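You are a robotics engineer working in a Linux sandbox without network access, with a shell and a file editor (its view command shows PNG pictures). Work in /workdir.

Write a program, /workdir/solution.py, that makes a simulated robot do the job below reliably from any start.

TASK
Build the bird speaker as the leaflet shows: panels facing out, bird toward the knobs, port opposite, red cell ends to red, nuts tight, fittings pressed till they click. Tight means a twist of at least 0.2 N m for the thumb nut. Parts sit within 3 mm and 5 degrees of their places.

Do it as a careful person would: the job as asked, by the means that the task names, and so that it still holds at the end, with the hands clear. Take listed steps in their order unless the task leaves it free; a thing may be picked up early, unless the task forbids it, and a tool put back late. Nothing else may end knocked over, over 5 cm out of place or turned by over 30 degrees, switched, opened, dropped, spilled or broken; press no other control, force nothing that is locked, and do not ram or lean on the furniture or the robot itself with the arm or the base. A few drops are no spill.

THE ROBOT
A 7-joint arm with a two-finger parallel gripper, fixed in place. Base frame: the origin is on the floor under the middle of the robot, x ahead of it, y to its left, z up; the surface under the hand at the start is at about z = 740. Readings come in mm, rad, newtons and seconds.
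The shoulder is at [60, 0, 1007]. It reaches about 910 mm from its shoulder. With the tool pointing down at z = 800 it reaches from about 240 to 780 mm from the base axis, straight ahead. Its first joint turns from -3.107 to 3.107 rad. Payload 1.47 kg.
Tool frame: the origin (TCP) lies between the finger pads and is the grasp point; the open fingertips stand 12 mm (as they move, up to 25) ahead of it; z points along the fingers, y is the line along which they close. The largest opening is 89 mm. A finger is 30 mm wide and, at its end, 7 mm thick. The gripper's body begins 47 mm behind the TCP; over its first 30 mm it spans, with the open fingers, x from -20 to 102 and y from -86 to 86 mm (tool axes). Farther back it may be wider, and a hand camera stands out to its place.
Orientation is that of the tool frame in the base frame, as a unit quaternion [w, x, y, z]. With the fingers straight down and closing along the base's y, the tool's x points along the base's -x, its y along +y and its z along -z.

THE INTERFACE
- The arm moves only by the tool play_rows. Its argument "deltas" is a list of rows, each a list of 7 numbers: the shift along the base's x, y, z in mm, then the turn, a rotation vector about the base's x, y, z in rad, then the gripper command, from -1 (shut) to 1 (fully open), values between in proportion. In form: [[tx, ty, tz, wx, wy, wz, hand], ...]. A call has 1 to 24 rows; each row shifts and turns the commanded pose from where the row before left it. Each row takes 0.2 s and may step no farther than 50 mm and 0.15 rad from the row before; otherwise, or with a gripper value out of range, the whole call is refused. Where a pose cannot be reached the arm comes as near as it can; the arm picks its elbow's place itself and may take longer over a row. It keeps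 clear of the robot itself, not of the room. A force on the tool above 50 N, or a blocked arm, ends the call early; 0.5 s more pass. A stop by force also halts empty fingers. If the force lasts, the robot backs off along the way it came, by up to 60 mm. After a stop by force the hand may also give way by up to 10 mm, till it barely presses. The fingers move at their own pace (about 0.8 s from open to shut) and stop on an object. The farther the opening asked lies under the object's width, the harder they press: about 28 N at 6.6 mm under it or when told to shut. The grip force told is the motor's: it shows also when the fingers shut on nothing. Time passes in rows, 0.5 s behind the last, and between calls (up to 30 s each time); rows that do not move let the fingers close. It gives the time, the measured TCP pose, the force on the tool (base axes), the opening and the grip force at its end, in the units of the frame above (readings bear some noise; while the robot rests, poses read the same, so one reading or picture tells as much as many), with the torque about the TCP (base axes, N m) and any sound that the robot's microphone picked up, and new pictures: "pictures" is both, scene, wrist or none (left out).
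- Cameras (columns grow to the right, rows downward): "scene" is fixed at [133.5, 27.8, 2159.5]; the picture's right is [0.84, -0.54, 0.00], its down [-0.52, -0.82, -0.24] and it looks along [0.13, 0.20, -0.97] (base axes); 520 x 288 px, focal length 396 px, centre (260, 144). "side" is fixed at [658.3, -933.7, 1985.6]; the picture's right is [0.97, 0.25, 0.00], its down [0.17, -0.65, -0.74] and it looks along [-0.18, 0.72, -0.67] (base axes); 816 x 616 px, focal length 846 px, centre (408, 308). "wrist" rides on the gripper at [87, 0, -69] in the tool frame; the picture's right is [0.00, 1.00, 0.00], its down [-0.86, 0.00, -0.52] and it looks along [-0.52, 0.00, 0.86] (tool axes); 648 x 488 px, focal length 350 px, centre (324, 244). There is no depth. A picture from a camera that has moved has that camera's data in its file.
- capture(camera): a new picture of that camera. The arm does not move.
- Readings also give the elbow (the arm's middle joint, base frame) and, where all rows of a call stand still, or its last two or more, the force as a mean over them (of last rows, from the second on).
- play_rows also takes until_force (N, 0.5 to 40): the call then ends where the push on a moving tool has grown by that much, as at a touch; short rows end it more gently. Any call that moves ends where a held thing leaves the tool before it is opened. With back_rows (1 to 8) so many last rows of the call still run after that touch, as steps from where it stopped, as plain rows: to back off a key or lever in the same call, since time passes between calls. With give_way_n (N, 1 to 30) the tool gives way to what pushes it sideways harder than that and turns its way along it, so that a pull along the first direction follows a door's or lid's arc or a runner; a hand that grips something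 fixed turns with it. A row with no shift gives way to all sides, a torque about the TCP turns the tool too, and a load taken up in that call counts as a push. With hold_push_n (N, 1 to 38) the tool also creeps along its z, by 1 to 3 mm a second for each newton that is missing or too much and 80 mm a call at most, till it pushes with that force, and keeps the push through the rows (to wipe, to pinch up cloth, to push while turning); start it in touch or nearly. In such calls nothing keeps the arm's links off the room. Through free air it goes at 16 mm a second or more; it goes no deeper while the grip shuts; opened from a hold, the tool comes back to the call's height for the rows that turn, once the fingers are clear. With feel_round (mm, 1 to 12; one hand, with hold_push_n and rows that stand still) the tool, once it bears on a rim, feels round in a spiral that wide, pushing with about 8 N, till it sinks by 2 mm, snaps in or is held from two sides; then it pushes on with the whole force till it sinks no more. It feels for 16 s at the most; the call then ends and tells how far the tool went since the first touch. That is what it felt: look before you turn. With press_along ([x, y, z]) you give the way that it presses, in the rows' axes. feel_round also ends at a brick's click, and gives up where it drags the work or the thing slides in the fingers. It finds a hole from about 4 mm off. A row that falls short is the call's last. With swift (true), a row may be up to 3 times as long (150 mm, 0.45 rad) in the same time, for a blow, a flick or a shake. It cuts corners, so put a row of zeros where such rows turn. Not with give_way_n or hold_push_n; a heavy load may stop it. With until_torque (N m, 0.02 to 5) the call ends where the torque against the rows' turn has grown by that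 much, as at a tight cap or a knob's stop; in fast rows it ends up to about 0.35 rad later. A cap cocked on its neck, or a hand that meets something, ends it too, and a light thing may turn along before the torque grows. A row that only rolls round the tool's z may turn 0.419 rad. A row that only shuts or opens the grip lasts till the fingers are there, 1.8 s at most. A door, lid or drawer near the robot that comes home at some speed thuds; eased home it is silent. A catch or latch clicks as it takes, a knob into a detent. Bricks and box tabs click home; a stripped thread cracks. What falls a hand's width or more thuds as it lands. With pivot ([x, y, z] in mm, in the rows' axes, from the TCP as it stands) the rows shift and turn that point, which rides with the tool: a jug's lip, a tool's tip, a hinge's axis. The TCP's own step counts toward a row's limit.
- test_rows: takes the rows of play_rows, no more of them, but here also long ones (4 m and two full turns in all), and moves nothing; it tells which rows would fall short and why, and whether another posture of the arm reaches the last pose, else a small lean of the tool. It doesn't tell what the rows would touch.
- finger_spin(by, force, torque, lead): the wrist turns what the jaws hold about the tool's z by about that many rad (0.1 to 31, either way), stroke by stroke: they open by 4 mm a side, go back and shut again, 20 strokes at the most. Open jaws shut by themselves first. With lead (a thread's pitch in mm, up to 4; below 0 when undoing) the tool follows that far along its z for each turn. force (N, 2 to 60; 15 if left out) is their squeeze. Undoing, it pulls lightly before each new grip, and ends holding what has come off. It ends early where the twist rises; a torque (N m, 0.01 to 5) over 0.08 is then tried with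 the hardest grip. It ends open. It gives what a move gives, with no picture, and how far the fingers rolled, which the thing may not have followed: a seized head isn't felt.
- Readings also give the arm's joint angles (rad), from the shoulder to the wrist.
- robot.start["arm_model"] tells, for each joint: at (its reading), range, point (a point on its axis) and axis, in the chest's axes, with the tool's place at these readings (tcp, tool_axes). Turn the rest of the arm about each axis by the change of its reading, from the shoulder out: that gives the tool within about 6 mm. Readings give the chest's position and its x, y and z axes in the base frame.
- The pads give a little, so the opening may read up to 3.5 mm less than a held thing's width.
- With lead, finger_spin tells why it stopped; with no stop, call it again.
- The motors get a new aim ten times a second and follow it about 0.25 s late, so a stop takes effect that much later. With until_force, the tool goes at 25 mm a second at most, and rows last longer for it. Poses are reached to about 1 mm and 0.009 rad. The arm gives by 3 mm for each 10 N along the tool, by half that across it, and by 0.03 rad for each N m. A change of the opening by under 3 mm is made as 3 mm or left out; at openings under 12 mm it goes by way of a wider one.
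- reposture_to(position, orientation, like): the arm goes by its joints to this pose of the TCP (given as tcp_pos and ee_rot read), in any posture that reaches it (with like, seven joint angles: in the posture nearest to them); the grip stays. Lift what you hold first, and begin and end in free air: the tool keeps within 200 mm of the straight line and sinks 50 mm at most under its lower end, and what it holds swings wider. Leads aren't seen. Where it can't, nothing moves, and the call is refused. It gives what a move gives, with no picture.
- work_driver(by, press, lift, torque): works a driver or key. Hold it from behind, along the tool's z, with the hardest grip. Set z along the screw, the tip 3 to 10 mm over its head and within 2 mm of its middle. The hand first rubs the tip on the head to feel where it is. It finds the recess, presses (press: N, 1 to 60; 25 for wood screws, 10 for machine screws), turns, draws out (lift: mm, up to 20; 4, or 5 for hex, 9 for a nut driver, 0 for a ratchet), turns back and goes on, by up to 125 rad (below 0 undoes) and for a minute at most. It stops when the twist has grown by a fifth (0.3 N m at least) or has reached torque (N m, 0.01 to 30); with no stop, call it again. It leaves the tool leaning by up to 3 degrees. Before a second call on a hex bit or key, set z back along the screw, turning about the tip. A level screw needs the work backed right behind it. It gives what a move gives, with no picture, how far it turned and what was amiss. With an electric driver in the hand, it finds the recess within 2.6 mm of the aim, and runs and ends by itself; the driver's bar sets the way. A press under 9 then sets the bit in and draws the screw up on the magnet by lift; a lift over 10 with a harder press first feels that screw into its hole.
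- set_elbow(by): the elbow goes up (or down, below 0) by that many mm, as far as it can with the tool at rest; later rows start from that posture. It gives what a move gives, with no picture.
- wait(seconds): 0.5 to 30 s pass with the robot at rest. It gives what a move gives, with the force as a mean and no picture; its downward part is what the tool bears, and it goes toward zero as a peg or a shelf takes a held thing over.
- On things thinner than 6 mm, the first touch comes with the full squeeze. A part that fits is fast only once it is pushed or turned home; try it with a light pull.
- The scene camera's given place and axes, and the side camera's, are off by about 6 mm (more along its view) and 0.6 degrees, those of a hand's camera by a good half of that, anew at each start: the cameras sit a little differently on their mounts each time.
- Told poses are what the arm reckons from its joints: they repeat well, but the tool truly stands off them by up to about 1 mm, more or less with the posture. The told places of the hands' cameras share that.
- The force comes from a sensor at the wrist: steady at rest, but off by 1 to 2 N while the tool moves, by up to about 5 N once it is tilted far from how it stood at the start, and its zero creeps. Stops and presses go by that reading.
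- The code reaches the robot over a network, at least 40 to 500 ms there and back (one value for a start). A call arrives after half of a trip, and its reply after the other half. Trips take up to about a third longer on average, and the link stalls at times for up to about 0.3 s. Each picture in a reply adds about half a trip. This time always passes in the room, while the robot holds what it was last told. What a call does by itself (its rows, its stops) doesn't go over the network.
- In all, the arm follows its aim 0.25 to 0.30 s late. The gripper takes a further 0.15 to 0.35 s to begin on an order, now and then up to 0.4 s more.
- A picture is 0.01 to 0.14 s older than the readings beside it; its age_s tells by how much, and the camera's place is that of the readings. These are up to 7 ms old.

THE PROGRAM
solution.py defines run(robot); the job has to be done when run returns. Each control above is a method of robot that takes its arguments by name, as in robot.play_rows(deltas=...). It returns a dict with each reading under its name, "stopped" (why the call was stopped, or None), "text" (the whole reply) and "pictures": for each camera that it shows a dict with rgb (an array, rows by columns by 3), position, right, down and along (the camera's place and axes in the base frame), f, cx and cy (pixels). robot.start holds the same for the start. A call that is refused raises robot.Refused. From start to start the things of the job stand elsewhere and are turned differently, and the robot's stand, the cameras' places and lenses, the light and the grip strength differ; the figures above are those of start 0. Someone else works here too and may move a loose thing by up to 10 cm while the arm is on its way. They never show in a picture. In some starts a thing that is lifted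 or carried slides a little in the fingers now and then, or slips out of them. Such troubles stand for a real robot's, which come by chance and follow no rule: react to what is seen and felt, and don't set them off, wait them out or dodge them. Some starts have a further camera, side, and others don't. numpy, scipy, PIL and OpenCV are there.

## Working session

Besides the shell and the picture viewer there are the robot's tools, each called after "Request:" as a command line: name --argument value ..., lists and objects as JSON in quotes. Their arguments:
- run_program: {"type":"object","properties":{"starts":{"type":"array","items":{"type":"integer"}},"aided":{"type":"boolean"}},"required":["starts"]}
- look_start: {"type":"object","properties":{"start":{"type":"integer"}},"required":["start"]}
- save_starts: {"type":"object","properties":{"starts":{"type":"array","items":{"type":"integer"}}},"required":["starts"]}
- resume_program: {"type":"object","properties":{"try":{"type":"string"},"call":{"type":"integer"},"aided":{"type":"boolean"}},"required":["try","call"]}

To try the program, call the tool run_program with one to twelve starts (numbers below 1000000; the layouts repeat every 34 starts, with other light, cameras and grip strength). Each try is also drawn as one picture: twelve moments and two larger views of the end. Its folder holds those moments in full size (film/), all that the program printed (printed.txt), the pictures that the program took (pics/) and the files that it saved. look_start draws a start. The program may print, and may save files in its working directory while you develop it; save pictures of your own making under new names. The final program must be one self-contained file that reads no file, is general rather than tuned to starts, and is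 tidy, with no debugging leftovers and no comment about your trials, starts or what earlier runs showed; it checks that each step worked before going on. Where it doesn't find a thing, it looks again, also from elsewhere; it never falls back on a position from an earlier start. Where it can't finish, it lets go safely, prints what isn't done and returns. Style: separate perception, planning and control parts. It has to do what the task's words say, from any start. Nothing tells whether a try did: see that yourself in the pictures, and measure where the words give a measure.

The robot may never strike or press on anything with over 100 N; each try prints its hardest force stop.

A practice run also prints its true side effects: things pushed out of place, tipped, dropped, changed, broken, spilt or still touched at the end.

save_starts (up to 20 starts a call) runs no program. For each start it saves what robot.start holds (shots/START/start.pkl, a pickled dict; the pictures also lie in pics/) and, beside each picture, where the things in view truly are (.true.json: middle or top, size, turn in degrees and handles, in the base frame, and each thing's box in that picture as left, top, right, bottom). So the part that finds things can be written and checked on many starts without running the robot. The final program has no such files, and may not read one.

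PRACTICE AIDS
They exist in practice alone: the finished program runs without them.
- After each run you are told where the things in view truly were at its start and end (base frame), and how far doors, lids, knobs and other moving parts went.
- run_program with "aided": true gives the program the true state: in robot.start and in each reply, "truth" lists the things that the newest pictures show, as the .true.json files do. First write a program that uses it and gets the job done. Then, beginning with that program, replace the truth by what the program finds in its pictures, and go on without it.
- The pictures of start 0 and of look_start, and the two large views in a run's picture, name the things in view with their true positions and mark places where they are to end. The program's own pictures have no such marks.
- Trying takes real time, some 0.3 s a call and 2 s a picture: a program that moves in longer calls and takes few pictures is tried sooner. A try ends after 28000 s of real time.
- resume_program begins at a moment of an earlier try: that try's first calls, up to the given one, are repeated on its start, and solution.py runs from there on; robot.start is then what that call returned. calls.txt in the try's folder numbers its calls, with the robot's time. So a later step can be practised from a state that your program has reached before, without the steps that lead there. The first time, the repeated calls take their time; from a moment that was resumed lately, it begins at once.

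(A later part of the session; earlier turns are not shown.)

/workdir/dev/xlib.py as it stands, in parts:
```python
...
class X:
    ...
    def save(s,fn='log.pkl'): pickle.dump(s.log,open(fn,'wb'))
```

View /workdir/v/m1.png

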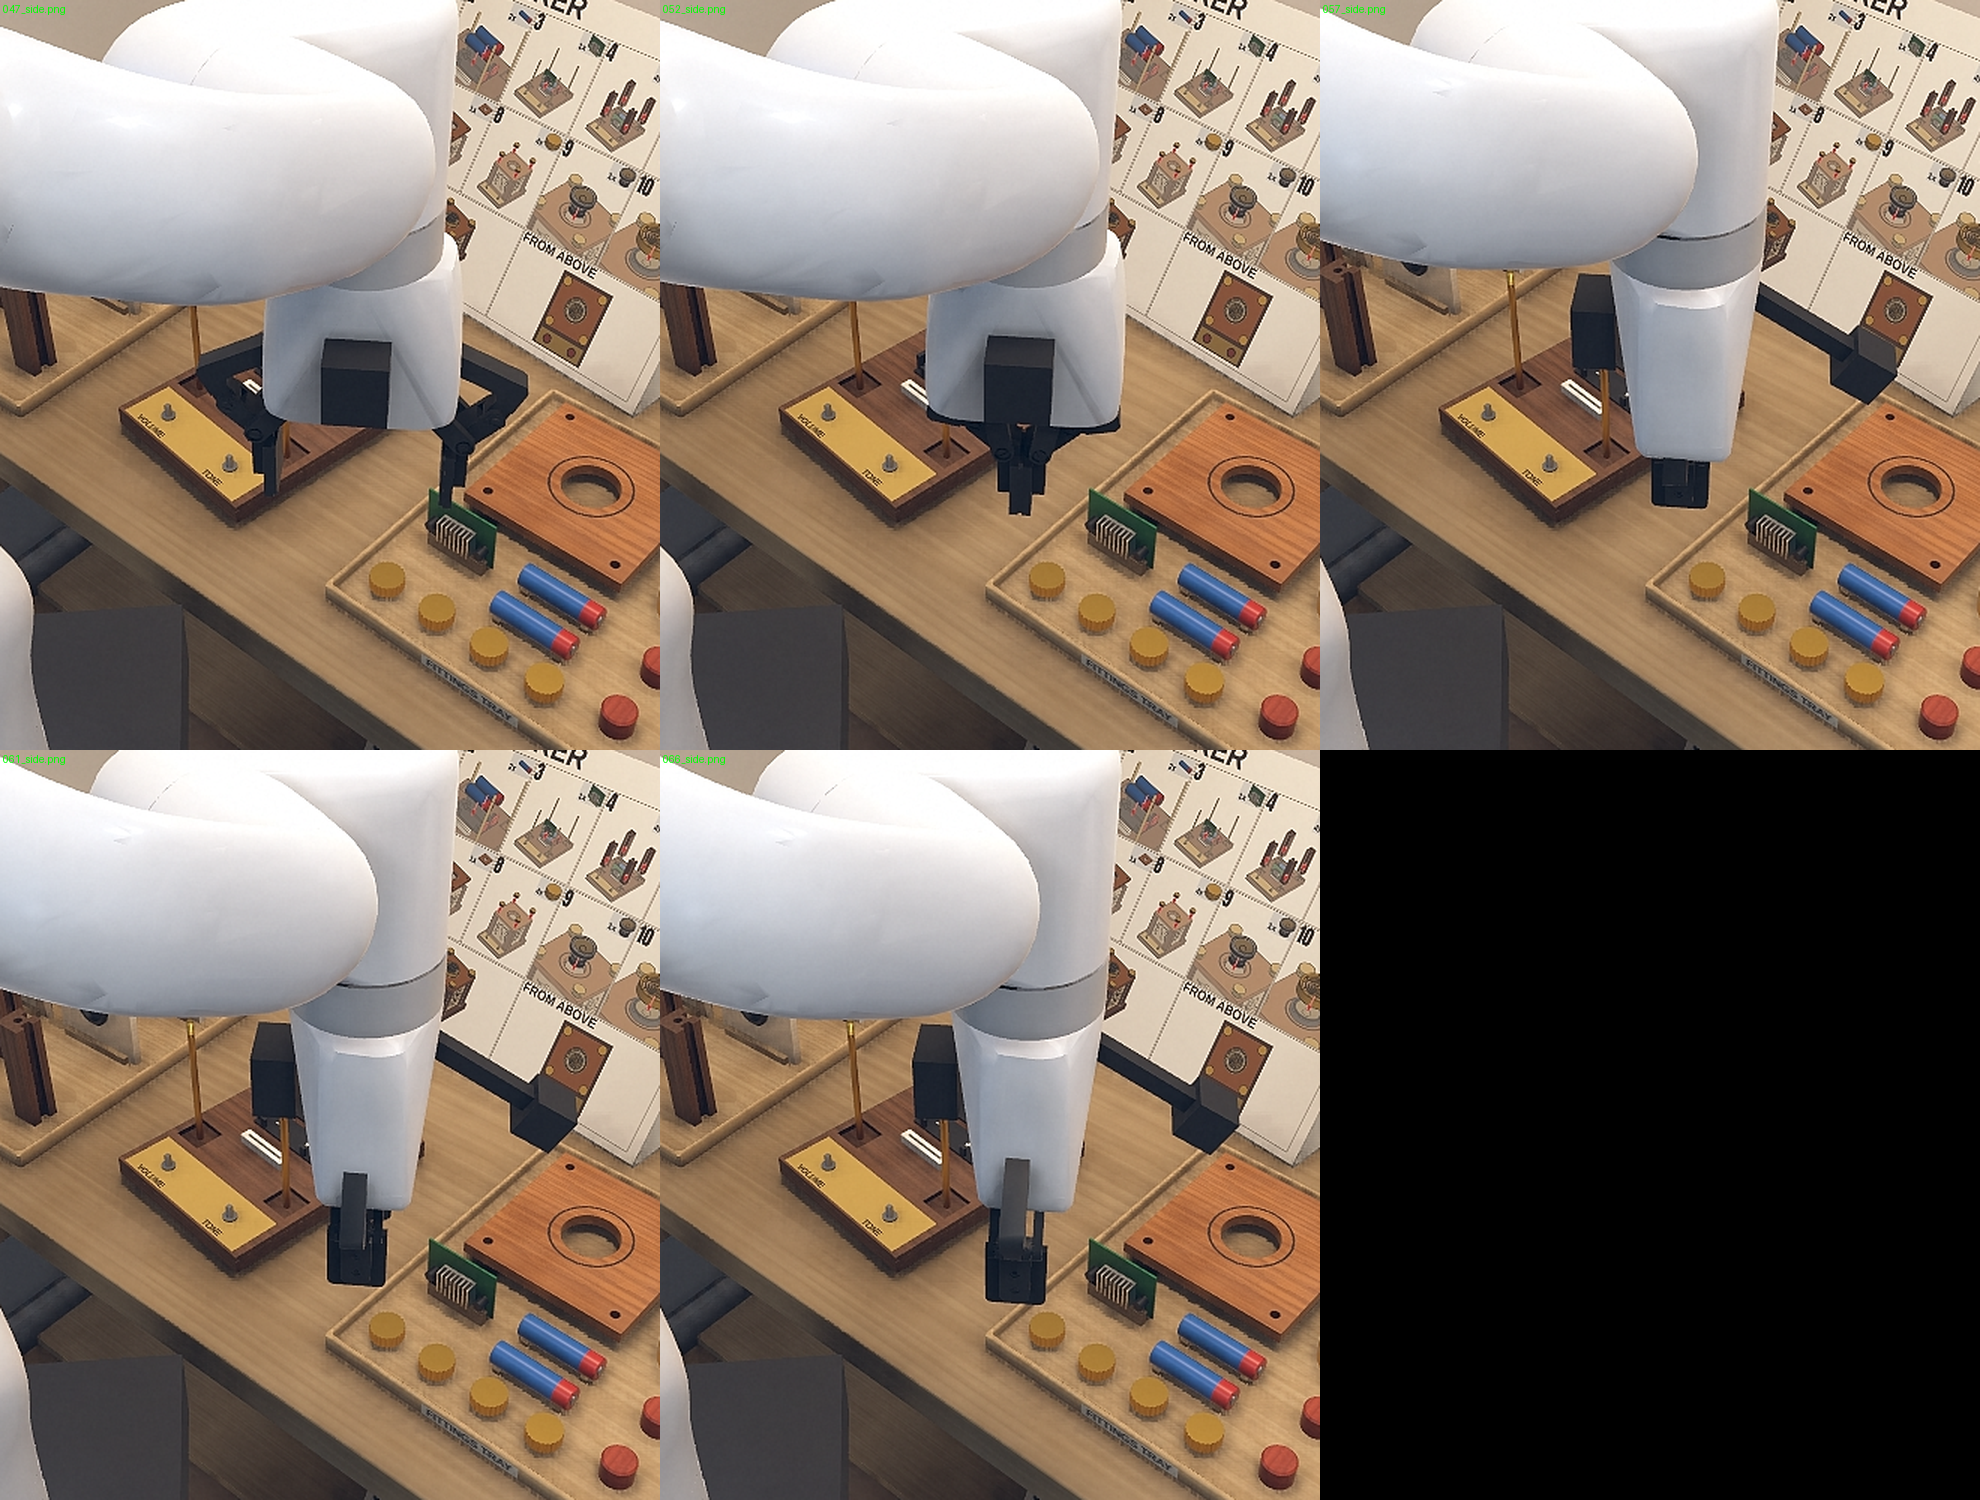

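View /workdir/v/m2.png

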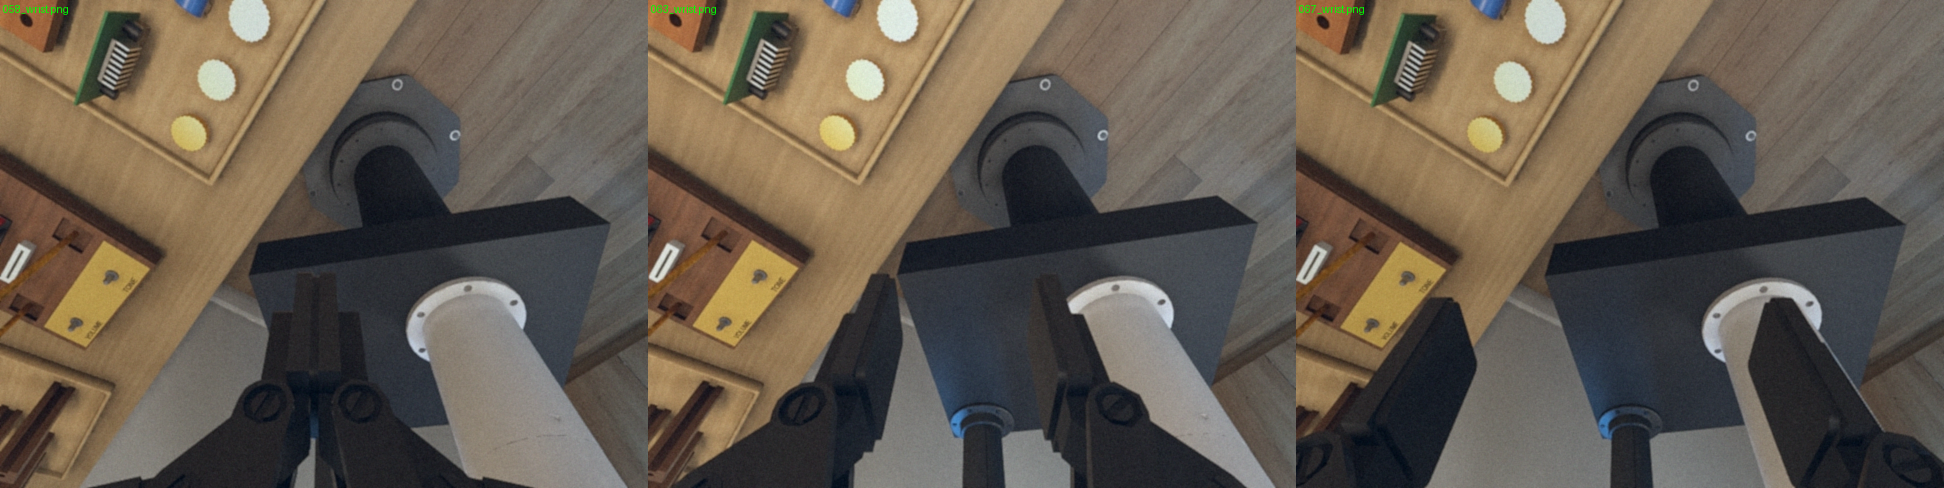

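```bash
cd /workdir; python3 - <<'E'
from PIL import Image
import pickle
W=Image.new('RGB',(400*5,301*4))
for s in range(20):
    d=pickle.load(open(f'shots/{s}/start.pkl','rb'))
    W.paste(Image.fromarray(d['pictures']['wrist']['rgb']).resize((400,301),Image.LANCZOS),((s%5)*400,(s//5)*301))
W.save('v/m1.png')
E
```

```text
(no output)
```

View /workdir/v/m1.png

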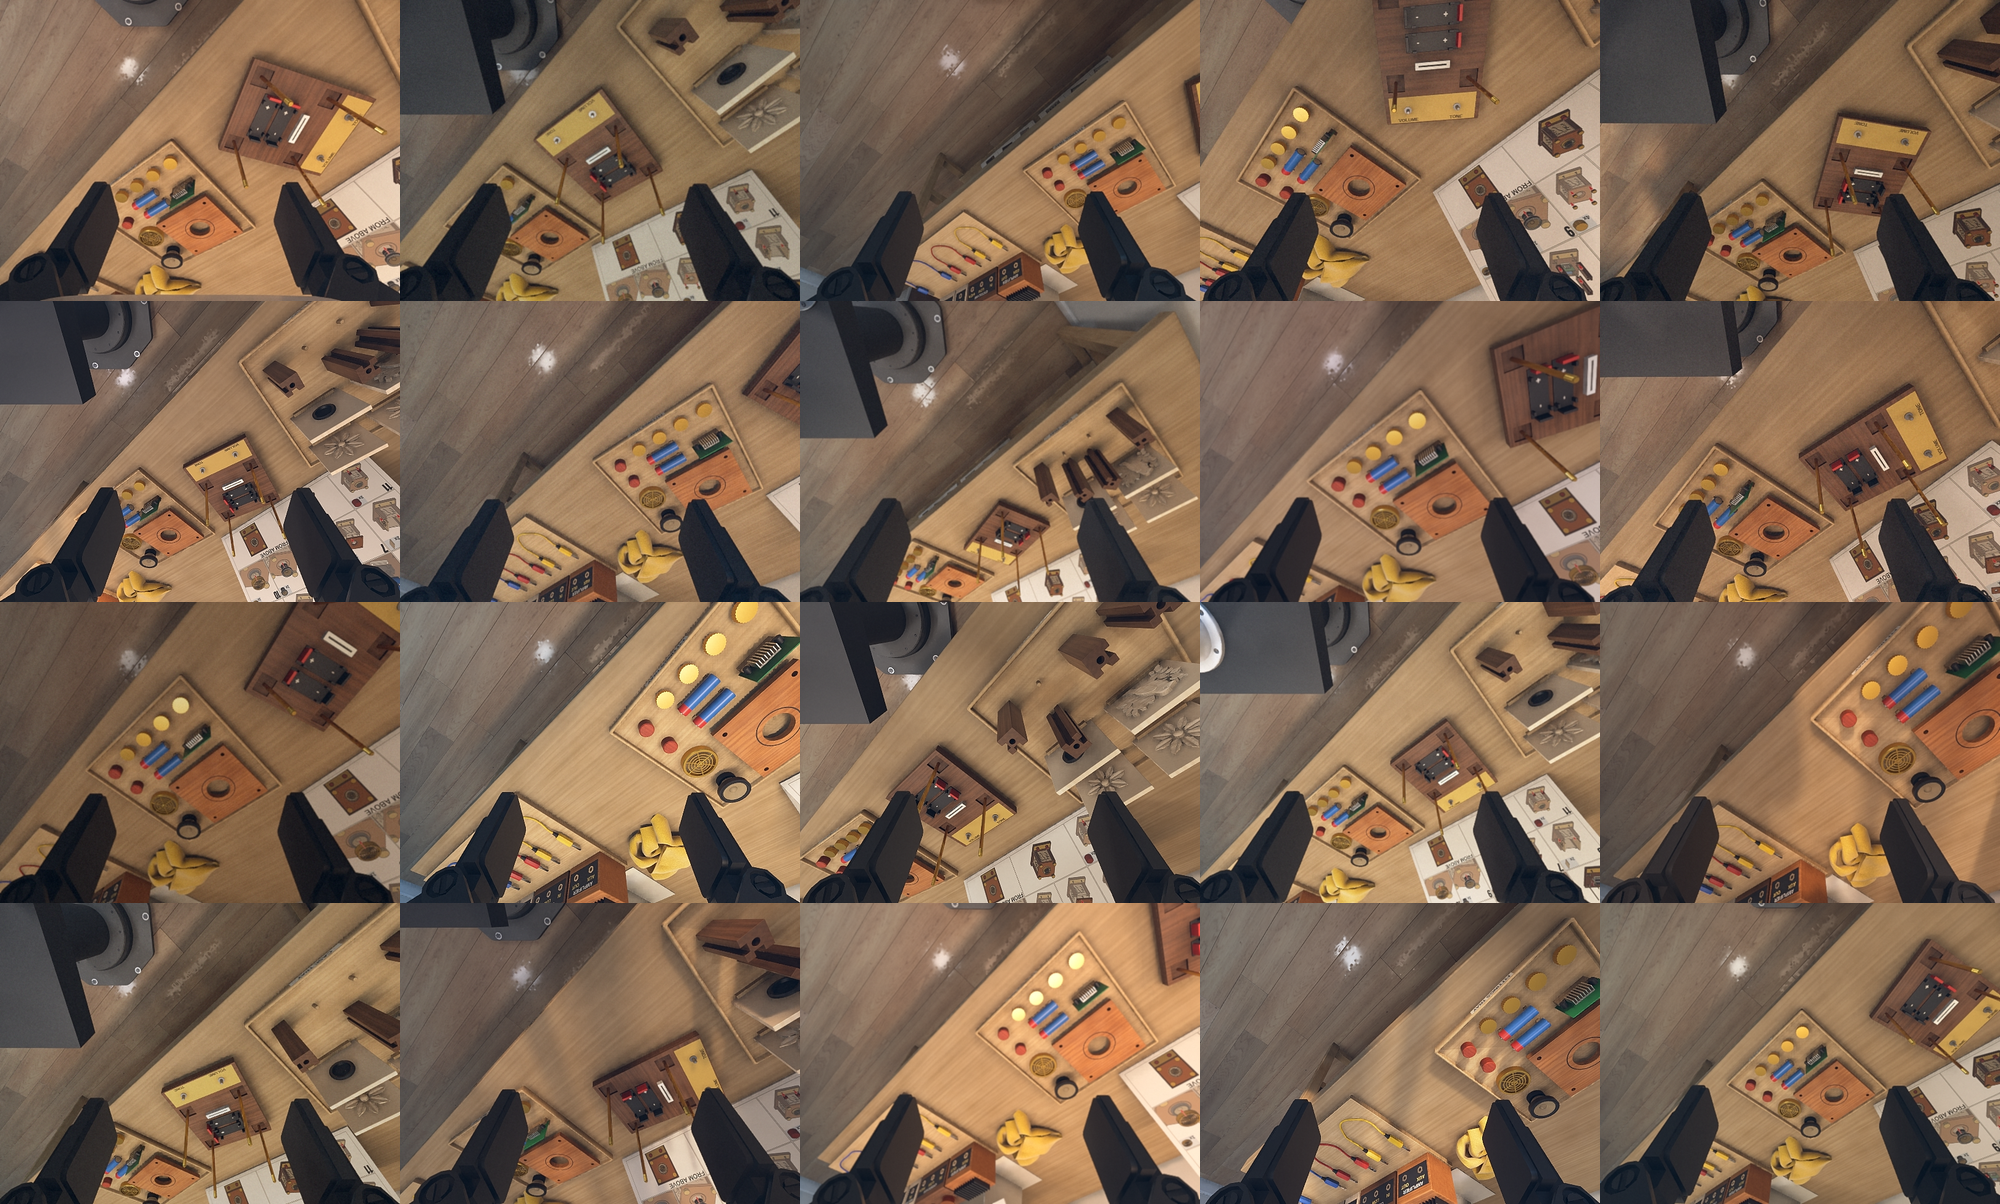

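```bash
cd /workdir; cat > dev/xlib.py <<'E'
import numpy as np, pickle, json
from scipy.spatial.transform import Rotation as Rot
def quat2R(q): return Rot.from_quat([q[1],q[2],q[3],q[0]]).as_matrix()
def R2quat(R):
    x,y,z,w=Rot.from_matrix(R).as_quat(); return [float(w),float(x),float(y),float(z)]
def Rz(a): return Rot.from_rotvec([0,0,a]).as_matrix()
def Ry(a): return Rot.from_rotvec([0,a,0]).as_matrix()
CAM=np.array([87.,0,-69])
def toolR(psi,pitch=0.): return Rz(psi)@np.diag([1.,-1,-1])@Ry(pitch)
def az(p): return np.arctan2(p[1],p[0]-60)
def wrap(a): return (a+np.pi)%(2*np.pi)-np.pi
class X:
    def __init__(s,robot):
        s.r=robot; s.o=robot.start; s.hand=1.; s.log=[]
        s.cp=np.array(s.o['tcp_pos']); s.cR=quat2R(s.o['ee_rot']); s.psi=np.pi; s.pitch=0
    @property
    def p(s): return np.array(s.o['tcp_pos'])
    @property
    def R(s): return quat2R(s.o['ee_rot'])
    def rows(s,rows,**k):
        s.o=s.r.play_rows(deltas=[[float(v) for v in r] for r in rows],**k); return s.o
    def go(s,p,psi,pitch=0,step=45,**k):
        p=np.array(p,float); psi=az(p)+wrap(psi-az(p))
        n=int(max(1,np.ceil(np.linalg.norm(p-s.cp)/step),np.ceil(np.hypot(psi-s.psi,pitch-s.pitch)/.13)))
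        rows=[];d=(p-s.cp)/n
        for i in range(1,n+1):
            R=toolR(s.psi+(psi-s.psi)*i/n,s.pitch+(pitch-s.pitch)*i/n)
            rows.append([*d,*Rot.from_matrix(R@s.cR.T).as_rotvec(),s.hand]); s.cR=R
        s.cp=p;s.psi=psi;s.pitch=pitch
        while rows:
            s.rows(rows[:24],**k); rows=rows[24:]
        if s.o['stopped'] or np.linalg.norm(s.p-p)>2.5: print('go',np.round(p,1),'->',s.o['tcp_pos'],s.o['stopped'],s.o['joint angles'])
    def look(s,target,dist,psi,off):
        """camera axis 'off' degrees from the vertical"""
        pitch=np.radians(31.25-off)
        R=toolR(psi,pitch); a=R@np.array([-.5188,0,.8549])
        s.go(np.array(target)-a*dist-R@CAM,psi,pitch)
    def home(s):
        s.go([330,270,1060],.8)
        j=s.o['joint angles']
        s.o=s.r.reposture_to(position=s.cp.tolist(),orientation=R2quat(s.cR),like=[.8,-.3,0,2.1,0,1.35,0])
    def snap(s,name,cam='wrist'):
        o=s.r.capture(camera=cam)
        s.log.append(dict(name=name,pic=o['pictures'][cam],truth=o.get('truth'),p=s.p,R=s.R,j=s.o['joint angles'],w=s.o['width']))
        return o
    def save(s,fn='log.pkl'): pickle.dump(s.log,open(fn,'wb'))
E
cat > dev/e3.py <<'E'
def run(robot):
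    x=X(robot)
    T={t['name']:t for t in robot.start['truth']}
    x.home(); print(x.o['joint angles'],x.o['tcp_pos'])
    for p in ([330,420,1150],[520,250,1150],[130,600,1150]):
        x.go(p,.8,.25); o=x.snap('over'); T.update({t['name']:t for t in o['truth']})
    P=np.array(T['speaker plinth']['centre']); P[2]=770; a=az(P)
    x.go([P[0],P[1],1060],a)
    for r in (-2.4,-1.57,-.8,0,.8,1.57,2.4): x.look(P,300,a+r,15); x.snap('plinth')
    for r in (2.4,1.57,0,-1.57,-2.4): x.look(P,240,a+r,31); x.snap('plinth')
    for r in (-2.4,2.4):
        x.go([P[0],P[1],1000],a+r); x.look(P+[0,0,20],290,a+r,50); x.snap('plinth')
    x.go([P[0],P[1],1000],a)
    def inframe(t,u,v,z):
        y=np.radians(t['yaw']); return np.array([*(np.array(t['centre'][:2])+Rz(y)[:2,:2]@[u,v]),z])
    tb=T['top board']; y=np.radians(tb['yaw'])
    F=inframe(tb,35,-60,750); x.go([F[0],F[1],1000],az(F))
    for r in (0,np.pi/2,np.pi):
        x.look(F,340,y+r,15); x.snap('fit')
    for (u,v) in ((0,0),(115,0),(100,-130),(20,-150),(-40,-125)):
        for r in (0,np.pi/2,-1.0):
            x.look(inframe(tb,u,v,755),190,y+r,31 if r>=0 else 45); x.snap('fit')
    x.go([P[0],P[1],1060],a)
    pp=T['port panel']; y=np.radians(pp['yaw'])
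    C=inframe(pp,-60,-20,800); x.go([C[0],C[1],1040],az(C))
    for r in (0,np.pi/2,np.pi): x.look(C,340,y+r,15); x.snap('case')
    for (u,v) in ((0,-80),(-120,-80),(-120,40),(0,40)):
        for r in (0,np.pi/2,-.9):
            x.look(inframe(pp,u,v,830),190,y+r,31); x.snap('case')
    x.save()
E
cat dev/xlib.py dev/e3.py > solution.py
```

```text
(no output)
```

Request:
run_program --starts '[0,11,15]' --aided true

```text
start 0: the program ran to its end; ended at 202 s after 114 calls; force stops 0; side effects: none; picture: runs/004_start0/film.png
truly, at the start (base frame, mm): speaker plinth middle [351.0, 387.0, 809.0], turned 163.0 degrees; corner post middle [12.0, 581.0, 796.0], turned -45.0 degrees; corner post middle [91.0, 584.0, 796.0], turned -154.0 degrees; corner post middle [152.0, 522.0, 796.0], turned 104.0 degrees; corner post middle [140.0, 454.0, 796.0], turned -45.0 degrees; bird panel middle [104.0, 631.0, 793.0], turned -45.0 degrees; port panel middle [193.0, 550.0, 793.0], turned -45.0 degrees; rosette panel middle [167.0, 695.0, 793.0], turned -45.0 degrees; rosette panel middle [252.0, 610.0, 793.0], turned -45.0 degrees; top board middle [599.0, 236.0, 761.0], turned -52.0 degrees; small loudspeaker middle [700.0, 169.0, 764.0], turned -52.0 degrees; brass grille middle [643.0, 122.0, 752.0], turned -52.0 degrees; amplifier card middle [484.0, 200.0, 771.0], turned -52.0 degrees; battery cell middle [548.0, 144.0, 755.0], turned -52.0 degrees; wooden knob middle [594.0, 75.0, 754.0], turned -52.0 degrees; battery cell middle [521.0, 123.0, 755.0], turned -52.0 degrees
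truly, at the end (base frame, mm): speaker plinth middle [351.0, 387.0, 809.0], turned 163.0 degrees; corner post middle [12.0, 581.0, 796.0], turned -45.0 degrees; corner post middle [91.0, 584.0, 796.0], turned -154.0 degrees; corner post middle [152.0, 522.0, 796.0], turned 104.0 degrees; corner post middle [140.0, 454.0, 796.0], turned -45.0 degrees; bird panel middle [104.0, 631.0, 793.0], turned -45.0 degrees; port panel middle [193.0, 550.0, 793.0], turned -45.0 degrees; rosette panel middle [167.0, 695.0, 793.0], turned -45.0 degrees; rosette panel middle [252.0, 610.0, 793.0], turned -45.0 degrees; top board middle [599.0, 236.0, 761.0], turned -52.0 degrees; small loudspeaker middle [700.0, 169.0, 764.0], turned -52.0 degrees; brass grille middle [643.0, 122.0, 752.0], turned -52.0 degrees; amplifier card middle [484.0, 200.0, 771.0], turned -52.0 degrees; battery cell middle [548.0, 144.0, 755.0], turned -52.0 degrees; wooden knob middle [594.0, 75.0, 754.0], turned -52.0 degrees; battery cell middle [521.0, 123.0, 755.0], turned -52.0 degrees
86]
go [547.1  45.6 843. ] -> [546.1, 47.8, 841.8] None [0.717, 0.26, -0.709, 2.199, 0.593, 0.75, 1.501]
go [500.  119.1 848.5] -> [498.0, 121.5, 847.0] None [0.862, 0.148, -0.597, 2.267, 0.117, 0.754, 1.089]
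go [501.9 134.8 848.5] -> [500.1, 137.0, 846.5] None [0.695, 0.155, -0.4, 2.243, 0.087, 0.757, -0.429]
go [482.1  96.3 843. ] -> [480.1, 99.3, 840.7] None [0.789, 0.024, -0.621, 2.456, 0.417, 0.586, 1.74]
go [482.7 181.8 848.5] -> [481.1, 185.1, 846.7] None [0.969, 0.162, -0.559, 2.25, 0.113, 0.756, 1.236]
go [484.7 197.4 848.5] -> [482.2, 200.2, 846.3] None [0.791, 0.169, -0.353, 2.224, 0.084, 0.757, -0.283]
go [464.8 159.  843. ] -> [462.1, 162.4, 840.2] None [0.901, 0.014, -0.567, 2.477, 0.387, 0.538, 1.918]
go [ 351.  387. 1060.] -> [347.6, 391.1, 1058.3] None [1.122, 0.017, -0.188, 1.761, 0.005, 1.361, 0.002]
go [ 136.4  578.3 1040. ] -> [132.7, 582.6, 1038.6] None [1.375, 0.394, 0.098, 1.321, -0.044, 1.426, 0.033]
go [ 153.3  561.5 1037.8] -> [148.8, 565.8, 1037.0] None [1.641, 0.543, -0.211, 1.101, -0.112, 1.684, 2.229]
go [ 153.3  595.1 1037.8] -> [148.8, 599.6, 1036.5] None [1.47, 0.267, 0.021, 1.576, -0.215, 1.093, 0.777]
go [ 119.6  595.1 1037.8] -> [115.2, 599.7, 1036.8] None [1.227, 0.293, 0.202, 1.538, 0.19, 1.148, -1.005]
go [144.3 485.5 923.5] -> [140.6, 489.5, 921.0] None [1.499, 0.138, -0.094, 2.011, 0.01, 0.998, 2.183]
go [144.3 501.3 923.5] -> [140.4, 505.5, 921.0] None [1.358, 0.183, 0.063, 1.953, -0.023, 1.005, 0.646]
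go [135.2 482.3 923.5] -> [130.3, 487.6, 920.8] None [1.843, 0.14, -0.435, 2.023, 0.075, 1.0, 3.06]
go [ 59.5 570.4 923.5] -> [54.7, 575.5, 920.8] None [1.778, 0.408, -0.236, 1.649, 0.099, 1.107, 2.306]
go [ 59.5 586.2 923.5] -> [54.5, 590.8, 920.8] None [1.588, 0.443, -0.005, 1.585, -0.005, 1.114, 0.796]
go [ 50.3 567.2 923.5] -> [45.7, 572.8, 920.5] None [1.138, 0.442, 0.552, 1.662, -0.253, 1.115, -2.838]
go [144.3 655.2 923.5] -> [138.1, 661.7, 921.6] None [1.648, 0.794, -0.342, 1.052, 0.241, 1.34, 2.129]
go [144.3 671.  923.5] -> [138.4, 676.3, 920.3] None [1.506, 0.838, -0.094, 0.951, 0.066, 1.351, 0.642]
go [135.2 652.  923.5] -> [128.7, 659.1, 920.8] None [1.759, 0.801, -0.515, 1.093, 0.375, 1.339, 2.981]
go [229.2 570.4 923.5] -> [221.3, 576.7, 921.6] None [1.623, 0.51, -0.415, 1.527, 0.211, 1.155, 1.955]
go [229.2 586.2 923.5] -> [221.9, 593.1, 921.4] None [1.419, 0.531, -0.15, 1.457, 0.08, 1.154, 0.471]
go [220.  567.2 923.5] -> [212.6, 574.6, 921.0] None [1.768, 0.532, -0.586, 1.543, 0.312, 1.169, 2.808]

start 11: the program ran to its end; ended at 269 s after 116 calls; force stops 0; side effects: none; picture: runs/004_start11/film.png
truly, at the start (base frame, mm): speaker plinth middle [338.0, 467.0, 809.0], turned -37.0 degrees; corner post middle [-13.0, 627.0, 796.0], turned -43.0 degrees; corner post middle [106.0, 591.0, 796.0], turned -107.0 degrees; corner post middle [75.0, 545.0, 796.0], turned 47.0 degrees; corner post middle [118.0, 504.0, 796.0], turned -43.0 degrees; bird panel middle [78.0, 679.0, 793.0], turned -43.0 degrees; port panel middle [169.0, 600.0, 793.0], turned -43.0 degrees; rosette panel middle [139.0, 744.0, 793.0], turned -43.0 degrees; rosette panel middle [227.0, 662.0, 793.0], turned -43.0 degrees; top board middle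 [528.0, 296.0, 761.0], turned -36.0 degrees; small loudspeaker middle [642.0, 258.0, 764.0], turned -36.0 degrees; brass grille middle [601.0, 197.0, 752.0], turned -36.0 degrees; amplifier card middle [427.0, 229.0, 771.0], turned -36.0 degrees; battery cell middle [503.0, 193.0, 755.0], turned -36.0 degrees; wooden knob middle [566.0, 138.0, 754.0], turned -36.0 degrees; battery cell middle [483.0, 166.0, 755.0], turned -36.0 degrees
truly, at the end (base frame, mm): speaker plinth middle [338.0, 467.0, 809.0], turned -37.0 degrees; corner post middle [-13.0, 627.0, 796.0], turned -43.0 degrees; corner post middle [106.0, 591.0, 796.0], turned -107.0 degrees; corner post middle [75.0, 545.0, 796.0], turned 47.0 degrees; corner post middle [118.0, 504.0, 796.0], turned -43.0 degrees; bird panel middle [78.0, 679.0, 793.0], turned -43.0 degrees; port panel middle [169.0, 600.0, 793.0], turned -43.0 degrees; rosette panel middle [139.0, 744.0, 793.0], turned -43.0 degrees; rosette panel middle [227.0, 662.0, 793.0], turned -43.0 degrees; top board middle [528.0, 296.0, 761.0], turned -36.0 degrees; small loudspeaker middle [642.0, 258.0, 764.0], turned -36.0 degrees; brass grille middle [601.0, 197.0, 752.0], turned -36.0 degrees; amplifier card middle [427.0, 229.0, 771.0], turned -36.0 degrees; battery cell middle [503.0, 193.0, 755.0], turned -36.0 degrees; wooden knob middle [566.0, 138.0, 754.0], turned -36.0 degrees; battery cell middle [483.0, 166.0, 755.0], turned -36.0 degrees
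0.705]
go [530.6  98.7 843. ] -> [530.9, 98.1, 840.0] None [0.627, 0.227, -0.513, 2.201, 0.513, 0.763, 1.375]
go [465.  156.3 848.5] -> [465.0, 155.7, 845.6] None [0.763, 0.072, -0.394, 2.346, 0.03, 0.73, 0.974]
go [462.6 171.9 848.5] -> [462.4, 171.1, 846.0] None [0.675, 0.077, -0.272, 2.334, 0.03, 0.731, -0.564]
go [454.1 129.5 843. ] -> [454.5, 129.5, 839.3] None [0.745, -0.002, -0.51, 2.473, 0.396, 0.641, 1.55]
go [431.2 211.8 848.5] -> [431.2, 212.1, 845.8] None [0.862, 0.045, -0.342, 2.375, 0.019, 0.717, 1.133]
go [428.7 227.4 848.5] -> [428.5, 227.6, 845.2] None [0.789, 0.063, -0.237, 2.353, 0.028, 0.723, -0.412]
go [420.2 185.  843. ] -> [420.4, 185.0, 839.3] None [0.707, -0.056, -0.304, 2.548, 0.38, 0.569, 1.721]
go [ 338.  467. 1060.] -> [339.0, 467.1, 1055.7] None [0.949, 0.23, 0.098, 1.499, -0.023, 1.414, 0.012]
go [ 111.5  626.3 1040. ] -> [111.8, 626.2, 1034.5] None [1.353, 0.602, 0.234, 1.026, -0.136, 1.531, 0.063]
go [ 128.9  610.1 1037.8] -> [130.1, 610.7, 1033.6] None [1.592, 0.843, -0.127, 0.602, -0.131, 1.878, 2.222]
go [ 127.7  643.7 1037.8] -> [129.2, 644.4, 1033.5] None [1.426, 0.433, 0.131, 1.351, -0.258, 1.161, 0.799]
go [  94.1  642.5 1037.8] -> [95.4, 642.1, 1033.6] None [1.124, 0.483, 0.438, 1.312, 0.023, 1.206, -0.899]
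go [122.6 533.9 923.5] -> [122.2, 535.2, 918.7] None [1.48, 0.271, -0.03, 1.841, 0.01, 1.028, 2.199]
go [122.1 549.7 923.5] -> [122.8, 551.5, 918.7] None [1.342, 0.325, 0.133, 1.768, -0.051, 1.051, 0.672]
go [113.6 530.4 923.5] -> [115.1, 530.9, 918.5] None [1.737, 0.267, -0.297, 1.859, 0.096, 1.03, 3.056]
go [ 34.8 615.7 923.5] -> [36.4, 616.6, 918.3] None [1.684, 0.548, -0.098, 1.431, 0.047, 1.169, 2.337]
go [ 34.3 631.5 923.5] -> [35.5, 632.1, 918.4] None [1.48, 0.609, 0.185, 1.344, -0.12, 1.197, 0.862]
go [ 25.8 612.2 923.5] -> [27.2, 613.8, 919.1] None [1.045, 0.693, 0.826, 1.422, -0.513, 1.255, -2.717]
go [116.7 703.5 923.5] -> [117.3, 702.7, 917.8] None [1.508, 1.129, -0.08, 0.435, 0.072, 1.58, 2.1]
go [116.1 719.3 923.5] -> [117.2, 704.9, 918.1] None [1.496, 1.175, -0.026, 0.354, 0.023, 1.606, 1.686]
go [107.6 700.  923.5] -> [108.4, 687.0, 917.6] None [1.286, 0.969, 0.518, 0.799, -0.426, 1.463, -1.962]
go [204.4 621.6 923.5] -> [204.9, 607.0, 917.9] None [1.607, 0.597, -0.37, 1.395, 0.213, 1.189, 2.985]
go [203.9 637.4 923.5] -> [204.3, 622.9, 917.2] None [1.395, 0.625, -0.072, 1.316, 0.04, 1.194, 1.518]
go [195.4 618.1 923.5] -> [198.5, 607.7, 918.2] None [1.967, 0.773, -0.932, 1.37, 0.611, 1.3, 3.056]

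start 15: the program ran to its end; ended at 214 s after 118 calls; force stops 0; side effects: none; picture: runs/004_start15/film.png
truly, at the start (base frame, mm): speaker plinth middle [302.0, 471.0, 809.0], turned -61.0 degrees; corner post middle [-5.0, 695.0, 796.0], turned -45.0 degrees; corner post middle [112.0, 794.0, 796.0], turned 122.0 degrees; corner post middle [90.0, 677.0, 796.0], turned -48.0 degrees; corner post middle [122.0, 568.0, 796.0], turned -45.0 degrees; bird panel middle [87.0, 745.0, 793.0], turned -45.0 degrees; port panel middle [175.0, 663.0, 793.0], turned -45.0 degrees; rosette panel middle [150.0, 808.0, 793.0], turned -45.0 degrees; rosette panel middle [235.0, 723.0, 793.0], turned -45.0 degrees; top board middle [551.0, 335.0, 761.0], turned -38.0 degrees; small loudspeaker middle [665.0, 292.0, 764.0], turned -38.0 degrees; brass grille middle [620.0, 233.0, 752.0], turned -38.0 degrees; amplifier card middle [448.0, 273.0, 771.0], turned -38.0 degrees; battery cell middle [522.0, 233.0, 755.0], turned -38.0 degrees; wooden knob middle [583.0, 176.0, 754.0], turned -38.0 degrees; battery cell middle [501.0, 207.0, 755.0], turned -38.0 degrees
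truly, at the end (base frame, mm): speaker plinth middle [302.0, 471.0, 809.0], turned -61.0 degrees; corner post middle [-5.0, 695.0, 796.0], turned -45.0 degrees; corner post middle [112.0, 794.0, 796.0], turned 122.0 degrees; corner post middle [90.0, 677.0, 796.0], turned -48.0 degrees; corner post middle [122.0, 568.0, 796.0], turned -45.0 degrees; bird panel middle [87.0, 745.0, 793.0], turned -45.0 degrees; port panel middle [175.0, 663.0, 793.0], turned -45.0 degrees; rosette panel middle [150.0, 808.0, 793.0], turned -45.0 degrees; rosette panel middle [235.0, 723.0, 793.0], turned -45.0 degrees; top board middle [551.0, 335.0, 761.0], turned -38.0 degrees; small loudspeaker middle [665.0, 292.0, 764.0], turned -38.0 degrees; brass grille middle [620.0, 233.0, 752.0], turned -38.0 degrees; amplifier card middle [448.0, 273.0, 771.0], turned -38.0 degrees; battery cell middle [522.0, 233.0, 755.0], turned -38.0 degrees; wooden knob middle [583.0, 176.0, 754.0], turned -38.0 degrees; battery cell middle [501.0, 207.0, 755.0], turned -38.0 degrees
3]
go [546.7 137.7 843. ] -> [549.2, 138.9, 840.8] None [0.853, 0.335, -0.684, 2.105, 0.634, 0.805, 1.41]
go [483.2 197.6 848.5] -> [486.0, 199.4, 846.4] None [1.012, 0.204, -0.585, 2.204, 0.152, 0.773, 0.993]
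go [481.3 213.3 848.5] -> [484.7, 214.6, 846.3] None [0.874, 0.202, -0.415, 2.187, 0.117, 0.77, -0.525]
go [471.3 171.2 843. ] -> [474.9, 172.3, 840.4] None [0.984, 0.103, -0.661, 2.372, 0.48, 0.646, 1.611]
go [451.3 254.3 848.5] -> [454.8, 255.4, 845.8] None [1.124, 0.201, -0.559, 2.208, 0.148, 0.768, 1.126]
go [449.4 269.9 848.5] -> [453.9, 271.5, 846.0] None [0.925, 0.204, -0.326, 2.178, 0.089, 0.77, -0.368]
go [439.4 227.8 843. ] -> [444.1, 229.1, 840.1] None [1.049, 0.073, -0.569, 2.409, 0.445, 0.586, 1.784]
go [ 302.  471. 1060.] -> [307.2, 474.1, 1057.7] None [1.312, 0.201, -0.253, 1.539, 0.049, 1.41, -0.049]
go [ 118.4  691.3 1040. ] -> [155.9, 653.6, 1040.9] None [1.436, 0.99, -0.059, 0.319, 0.049, 1.833, -0.005]
go [ 135.3  674.5 1037.8] -> [170.1, 638.0, 1037.3] None [1.56, 0.988, -0.365, 0.361, 0.077, 1.868, 1.843]
go [ 135.3  708.1 1037.8] -> [169.2, 671.2, 1038.1] None [1.452, 0.559, -0.037, 1.141, -0.047, 1.211, 0.333]
go [ 101.6  708.1 1037.8] -> [136.4, 671.2, 1037.2] None [1.25, 0.826, 0.323, 0.689, -0.012, 1.58, -1.208]
go [126.3 598.5 923.5] -> [160.8, 561.3, 922.7] None [1.614, 0.309, -0.25, 1.813, 0.103, 0.93, 1.806]
go [126.3 614.3 923.5] -> [161.1, 576.7, 923.3] None [1.337, 0.424, 0.03, 1.607, 0.101, 1.114, 0.234]
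go [117.2 595.3 923.5] -> [152.8, 559.0, 923.2] None [0.55, 0.562, 1.082, 1.749, -0.646, 1.134, -3.06]
go [ 41.5 683.4 923.5] -> [76.1, 647.4, 922.5] None [1.484, 0.571, 0.093, 1.412, -0.08, 1.061, 2.08]
go [ 41.5 699.2 923.5] -> [76.6, 663.1, 922.7] None [1.272, 0.759, 0.401, 1.133, -0.18, 1.278, 0.529]
go [ 32.3 680.2 923.5] -> [68.2, 644.7, 923.6] None [1.004, 0.805, 0.929, 1.304, -0.74, 1.318, -2.951]
go [126.3 768.2 923.5] -> [104.5, 676.4, 921.4] None [1.435, 1.189, 0.461, 0.319, -0.419, 1.759, -1.143]
go [126.3 784.  923.5] -> [104.4, 691.8, 922.1] None [1.504, 0.953, 0.093, 0.742, -0.176, 1.459, -2.716]
go [117.2 765.  923.5] -> [102.6, 688.5, 921.6] None [1.011, 1.342, 1.688, 0.93, -1.555, 1.778, -3.063]
go [211.2 683.4 923.5] -> [194.6, 608.3, 921.4] None [0.485, 1.314, 1.705, 1.454, -1.374, 1.644, 2.344]
go [211.2 699.2 923.5] -> [194.6, 624.2, 921.6] None [0.637, 1.37, 1.747, 1.18, -1.351, 1.773, 0.672]
go [202.  680.2 923.5] -> [184.6, 605.7, 921.8] None [0.682, 0.719, 0.993, 1.497, -0.714, 1.22, 3.06]
```

```bash
cd /workdir; ls runs
```

```text
002_start1
003_start1
004_start0
004_start11
004_start15
```

```bash
cd /workdir; cat > dev/e4.py <<'E'
def run(robot):
    x=X(robot)
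    T={t['name']:t for t in robot.start['truth']}
    def st(s): print(s,np.round(x.p-x.cp,1),np.round(Rot.from_matrix(x.R@x.cR.T).as_rotvec()*1000),x.o['t'])
    import builtins
    x.home(); st('home')
    for i in range(2): x.rows([[0]*6+[1]]); st('still')
    for k in range(3):
        x.go([450,150,950],-1.5); st('a'); x.rows([[0]*6+[1]]); st(' still')
        x.go([150,450,1000],3); st('b'); x.rows([[0]*6+[1]]); st(' still')
    def sync(): x.cp=x.p; x.cR=x.R
    def inframe(t,u,v,z):
        y=np.radians(t['yaw']); return np.array([*(np.array(t['centre'][:2])+Rz(y)[:2,:2]@[u,v]),z])
    def rep(s): print(s,x.o['tcp_pos'],x.o['force'],x.o['moment'],x.o['stopped'],x.o['t'])
    x.hand=-1
    pp=T['port panel']; y=np.radians(pp['yaw'])
    sync(); x.go(inframe(pp,-30,-135,950),y+np.pi/2+.0)
    x.go(inframe(pp,-30,-135,950),y+np.pi); x.go(inframe(pp,-60,-138,785),y+np.pi); rep('above tray')
    x.rows([[0,0,-5,0,0,0,-1]]*6,until_force=4); rep('touch'); print(x.o['text'])
    x.rows([[0,0,0,0,0,0,-1]]*2); rep('still')
    x.rows([[0,0,2,0,0,0,-1]]); rep('up2')
    d=Rz(y)@[0,-3,0]
    for f in (4,10,20): x.rows([[*d,0,0,0,-1]]*8,until_force=f); rep('pull tray')
    x.rows([[*(-d),0,0,0,-1]]*2); x.rows([[0,0,40,0,0,0,-1]]*5); sync()
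    x.snap('a','side')
    pl=T['speaker plinth']; y=np.radians(pl['yaw'])
    x.go(inframe(pl,0,-125,980),y); x.go(inframe(pl,0,-125,772),y); rep('front of plinth')
    d=Rz(y)@[0,3,0]
    for f in (4,10,20): x.rows([[*d,0,0,0,-1]]*9,until_force=f); rep('push plinth')
    x.rows([[*(-d),0,0,0,-1]]*3); x.rows([[0,0,40,0,0,0,-1]]*5); sync()
    o=x.snap('a','side'); print([t for t in o['truth'] if t['name'] in('speaker plinth','port panel')])
E
cat dev/xlib.py dev/e4.py > solution.py
```

```text
(no output)
```

Request:
run_program --starts '[1]' --aided true

```text
start 1: the program ran to its end; ended at 107 s after 42 calls; force stops 0; side effects: none; picture: runs/005_start1/film.png
truly, at the start (base frame, mm): speaker plinth middle [237.0, 409.0, 809.0], turned -53.0 degrees; corner post middle [-97.0, 618.0, 796.0], turned -43.0 degrees; corner post middle [-54.0, 576.0, 796.0], turned 47.0 degrees; corner post middle [2.0, 589.0, 796.0], turned -45.0 degrees; corner post middle [34.0, 494.0, 796.0], turned -43.0 degrees; bird panel middle [-7.0, 670.0, 793.0], turned -43.0 degrees; port panel middle [84.0, 591.0, 793.0], turned -43.0 degrees; rosette panel middle [55.0, 735.0, 793.0], turned -43.0 degrees; rosette panel middle [142.0, 652.0, 793.0], turned -43.0 degrees; top board middle [474.0, 285.0, 761.0], turned -46.0 degrees; small loudspeaker middle [581.0, 228.0, 764.0], turned -46.0 degrees; brass grille middle [528.0, 175.0, 752.0], turned -46.0 degrees; amplifier card middle [363.0, 238.0, 771.0], turned -46.0 degrees; battery cell middle [432.0, 189.0, 755.0], turned -46.0 degrees; wooden knob middle [484.0, 124.0, 754.0], turned -46.0 degrees; battery cell middle [407.0, 165.0, 755.0], turned -46.0 degrees
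truly, at the end (base frame, mm): speaker plinth middle [241.0, 412.0, 809.0], turned -53.0 degrees; corner post middle [-97.0, 618.0, 796.0], turned -43.0 degrees; corner post middle [-54.0, 578.0, 796.0], turned 46.0 degrees; corner post middle [2.0, 589.0, 796.0], turned -45.0 degrees; corner post middle [33.0, 495.0, 796.0], turned -43.0 degrees; bird panel middle [-8.0, 669.0, 793.0], turned -44.0 degrees; port panel middle [84.0, 591.0, 793.0], turned -43.0 degrees; rosette panel middle [55.0, 735.0, 793.0], turned -43.0 degrees; rosette panel middle [142.0, 653.0, 793.0], turned -44.0 degrees; top board middle [474.0, 285.0, 761.0], turned -46.0 degrees; small loudspeaker middle [581.0, 228.0, 764.0], turned -46.0 degrees; brass grille middle [528.0, 175.0, 752.0], turned -46.0 degrees; amplifier card middle [363.0, 238.0, 771.0], turned -46.0 degrees; battery cell middle [432.0, 189.0, 755.0], turned -46.0 degrees; wooden knob middle [484.0, 124.0, 754.0], turned -46.0 degrees; battery cell middle [407.0, 165.0, 755.0], turned -46.0 degrees
3 -0.5 -0.2] [ 0.  0. -1.] 53.8
b [-0.6  0.5 -1.4] [-0. -2.  2.] 62.6
 still [-0.6  0.5 -0.7] [ 2. -2. -1.] 63.8
go [-54. 531. 785.] -> [-55.4, 536.5, 799.3] None [1.424, 0.496, 0.387, 1.944, -0.283, 0.714, -0.412]
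above tray [-55.4, 536.5, 799.3] [2.2, -4.7, 21.1] [0.93, 0.1, -0.04] None 73.4
touch [-55.9, 537.3, 798.9] [0.6, -0.8, 1.8] [0.12, 0.0, -0.05] stopped in row 2: the force on the tool changed by as much as was asked; the commanded pose now lies on the row's line, as far along as the tool got 74.7
t: 74.7
tcp_pos: [-55.9, 537.3, 798.9]
ee_rot: [-0.014, 0.367, 0.93, 0.026]
force: [0.6, -0.8, 1.8]
moment: [0.12, 0.0, -0.05]
width: 0.0
grip_force: 22.6
joint angles: [1.421, 0.487, 0.387, 1.962, -0.29, 0.686, -0.405]
elbow: [66.9, 181.1, 1243.1]
joints allow a turn about the tool's z of: [3.142, -3.142]
chest position: [0.1, -0.1, 1007.0]
chest axes: [[1.0, 0.0, 0.0], [0.0, 1.0, 0.0], [0.0, 0.0, 1.0]]
stopped in row 2: the force on the tool changed by as much as was asked; the commanded pose now lies on the row's line, as far along as the tool got
still [-56.2, 537.5, 799.0] [0.6, -0.9, 2.6] [0.12, 0.05, -0.02] None 76.0
up2 [-56.4, 537.4, 800.2] [0.1, -0.1, -0.2] [0.02, 0.02, 0.01] None 77.0
pull tray [-71.7, 519.8, 800.2] [0.1, 0.1, -0.6] [-0.01, 0.02, 0.0] None 79.5
pull tray [-87.8, 501.9, 800.3] [0.2, 0.3, -0.3] [-0.04, 0.03, 0.0] None 82.0
pull tray [-104.2, 484.6, 801.0] [0.1, 0.4, -0.1] [-0.06, 0.0, 0.0] None 84.5
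front of plinth [136.2, 332.7, 771.8] [0.5, 0.4, -0.1] [-0.06, 0.06, 0.0] None 97.1
push plinth [146.9, 340.6, 771.5] [-0.6, -0.1, -0.3] [0.0, -0.03, 0.0] stopped in row 7: the force on the tool changed by as much as was asked; the commanded pose now lies on the row's line, as far along as the tool got 99.3
push plinth [147.1, 340.8, 771.6] [-0.1, -0.3, -0.5] [0.05, -0.03, 0.0] stopped in row 3: the force on the tool changed by as much as was asked; the commanded pose now lies on the row's line, as far along as the tool got 100.8
push plinth [148.8, 342.0, 771.5] [0.2, 0.0, -0.6] [-0.01, 0.03, 0.0] stopped in row 5: the force on the tool changed by as much as was asked; the commanded pose now lies on the row's line, as far along as the tool got 102.6
[{'name': 'speaker plinth', 'centre': [241.0, 412.0, 809.0], 'size': [154.0, 201.0, 139.0], 'yaw': -53.0, 'tilt': 0, 'foot_top_z': [740.0, 879.0]}, {'name': 'port panel', 'centre': [84.0, 591.0, 793.0], 'size': [97.0, 12.0, 94.0], 'yaw': -43.0, 'tilt': 0, 'foot_top_z': [746.0, 840.0]}]
```

```bash
cd /workdir; head -22 runs/005_start1/printed.txt
```

```text
home [ 0.4 -0.3 -0.3] [ 2.  1. -1.] 5.9
still [ 0.3 -0.3 -0.4] [ 2.  1. -1.] 7.1
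still [ 0.3 -0.3 -0.4] [ 2.  1. -1.] 8.2
a [ 1.2 -0.5  0.5] [-1. -1.  1.] 12.9
 still [ 0.8 -0.7  0. ] [ 1. -1.  1.] 14.0
b [-0.4  0.2 -0.4] [-2. -2.  4.] 22.9
 still [-0.4  0.2 -0.5] [-2. -2. -0.] 24.0
a [ 0.9 -1.2  0.3] [ 3.  0. -4.] 32.8
 still [ 0.6 -0.9  0.3] [ 1. -1. -1.] 33.9
b [-0.7  0.4 -1.1] [-2. -4.  8.] 42.8
 still [-0.6  0.2 -0.4] [-2. -4.  6.] 43.9
a [ 0.6 -0.8 -0.2] [-0.  3. -6.] 52.7
 still [ 0.3 -0.5 -0.2] [ 0.  0. -1.] 53.8
b [-0.6  0.5 -1.4] [-0. -2.  2.] 62.6
 still [-0.6  0.5 -0.7] [ 2. -2. -1.] 63.8
go [-54. 531. 785.] -> [-55.4, 536.5, 799.3] None [1.424, 0.496, 0.387, 1.944, -0.283, 0.714, -0.412]
above tray [-55.4, 536.5, 799.3] [2.2, -4.7, 21.1] [0.93, 0.1, -0.04] None 73.4
touch [-55.9, 537.3, 798.9] [0.6, -0.8, 1.8] [0.12, 0.0, -0.05] stopped in row 2: the force on the tool changed by as much as was asked; the commanded pose now lies on the row's line, as far along as the tool got 74.7
t: 74.7
tcp_pos: [-55.9, 537.3, 798.9]
ee_rot: [-0.014, 0.367, 0.93, 0.026]
force: [0.6, -0.8, 1.8]
```

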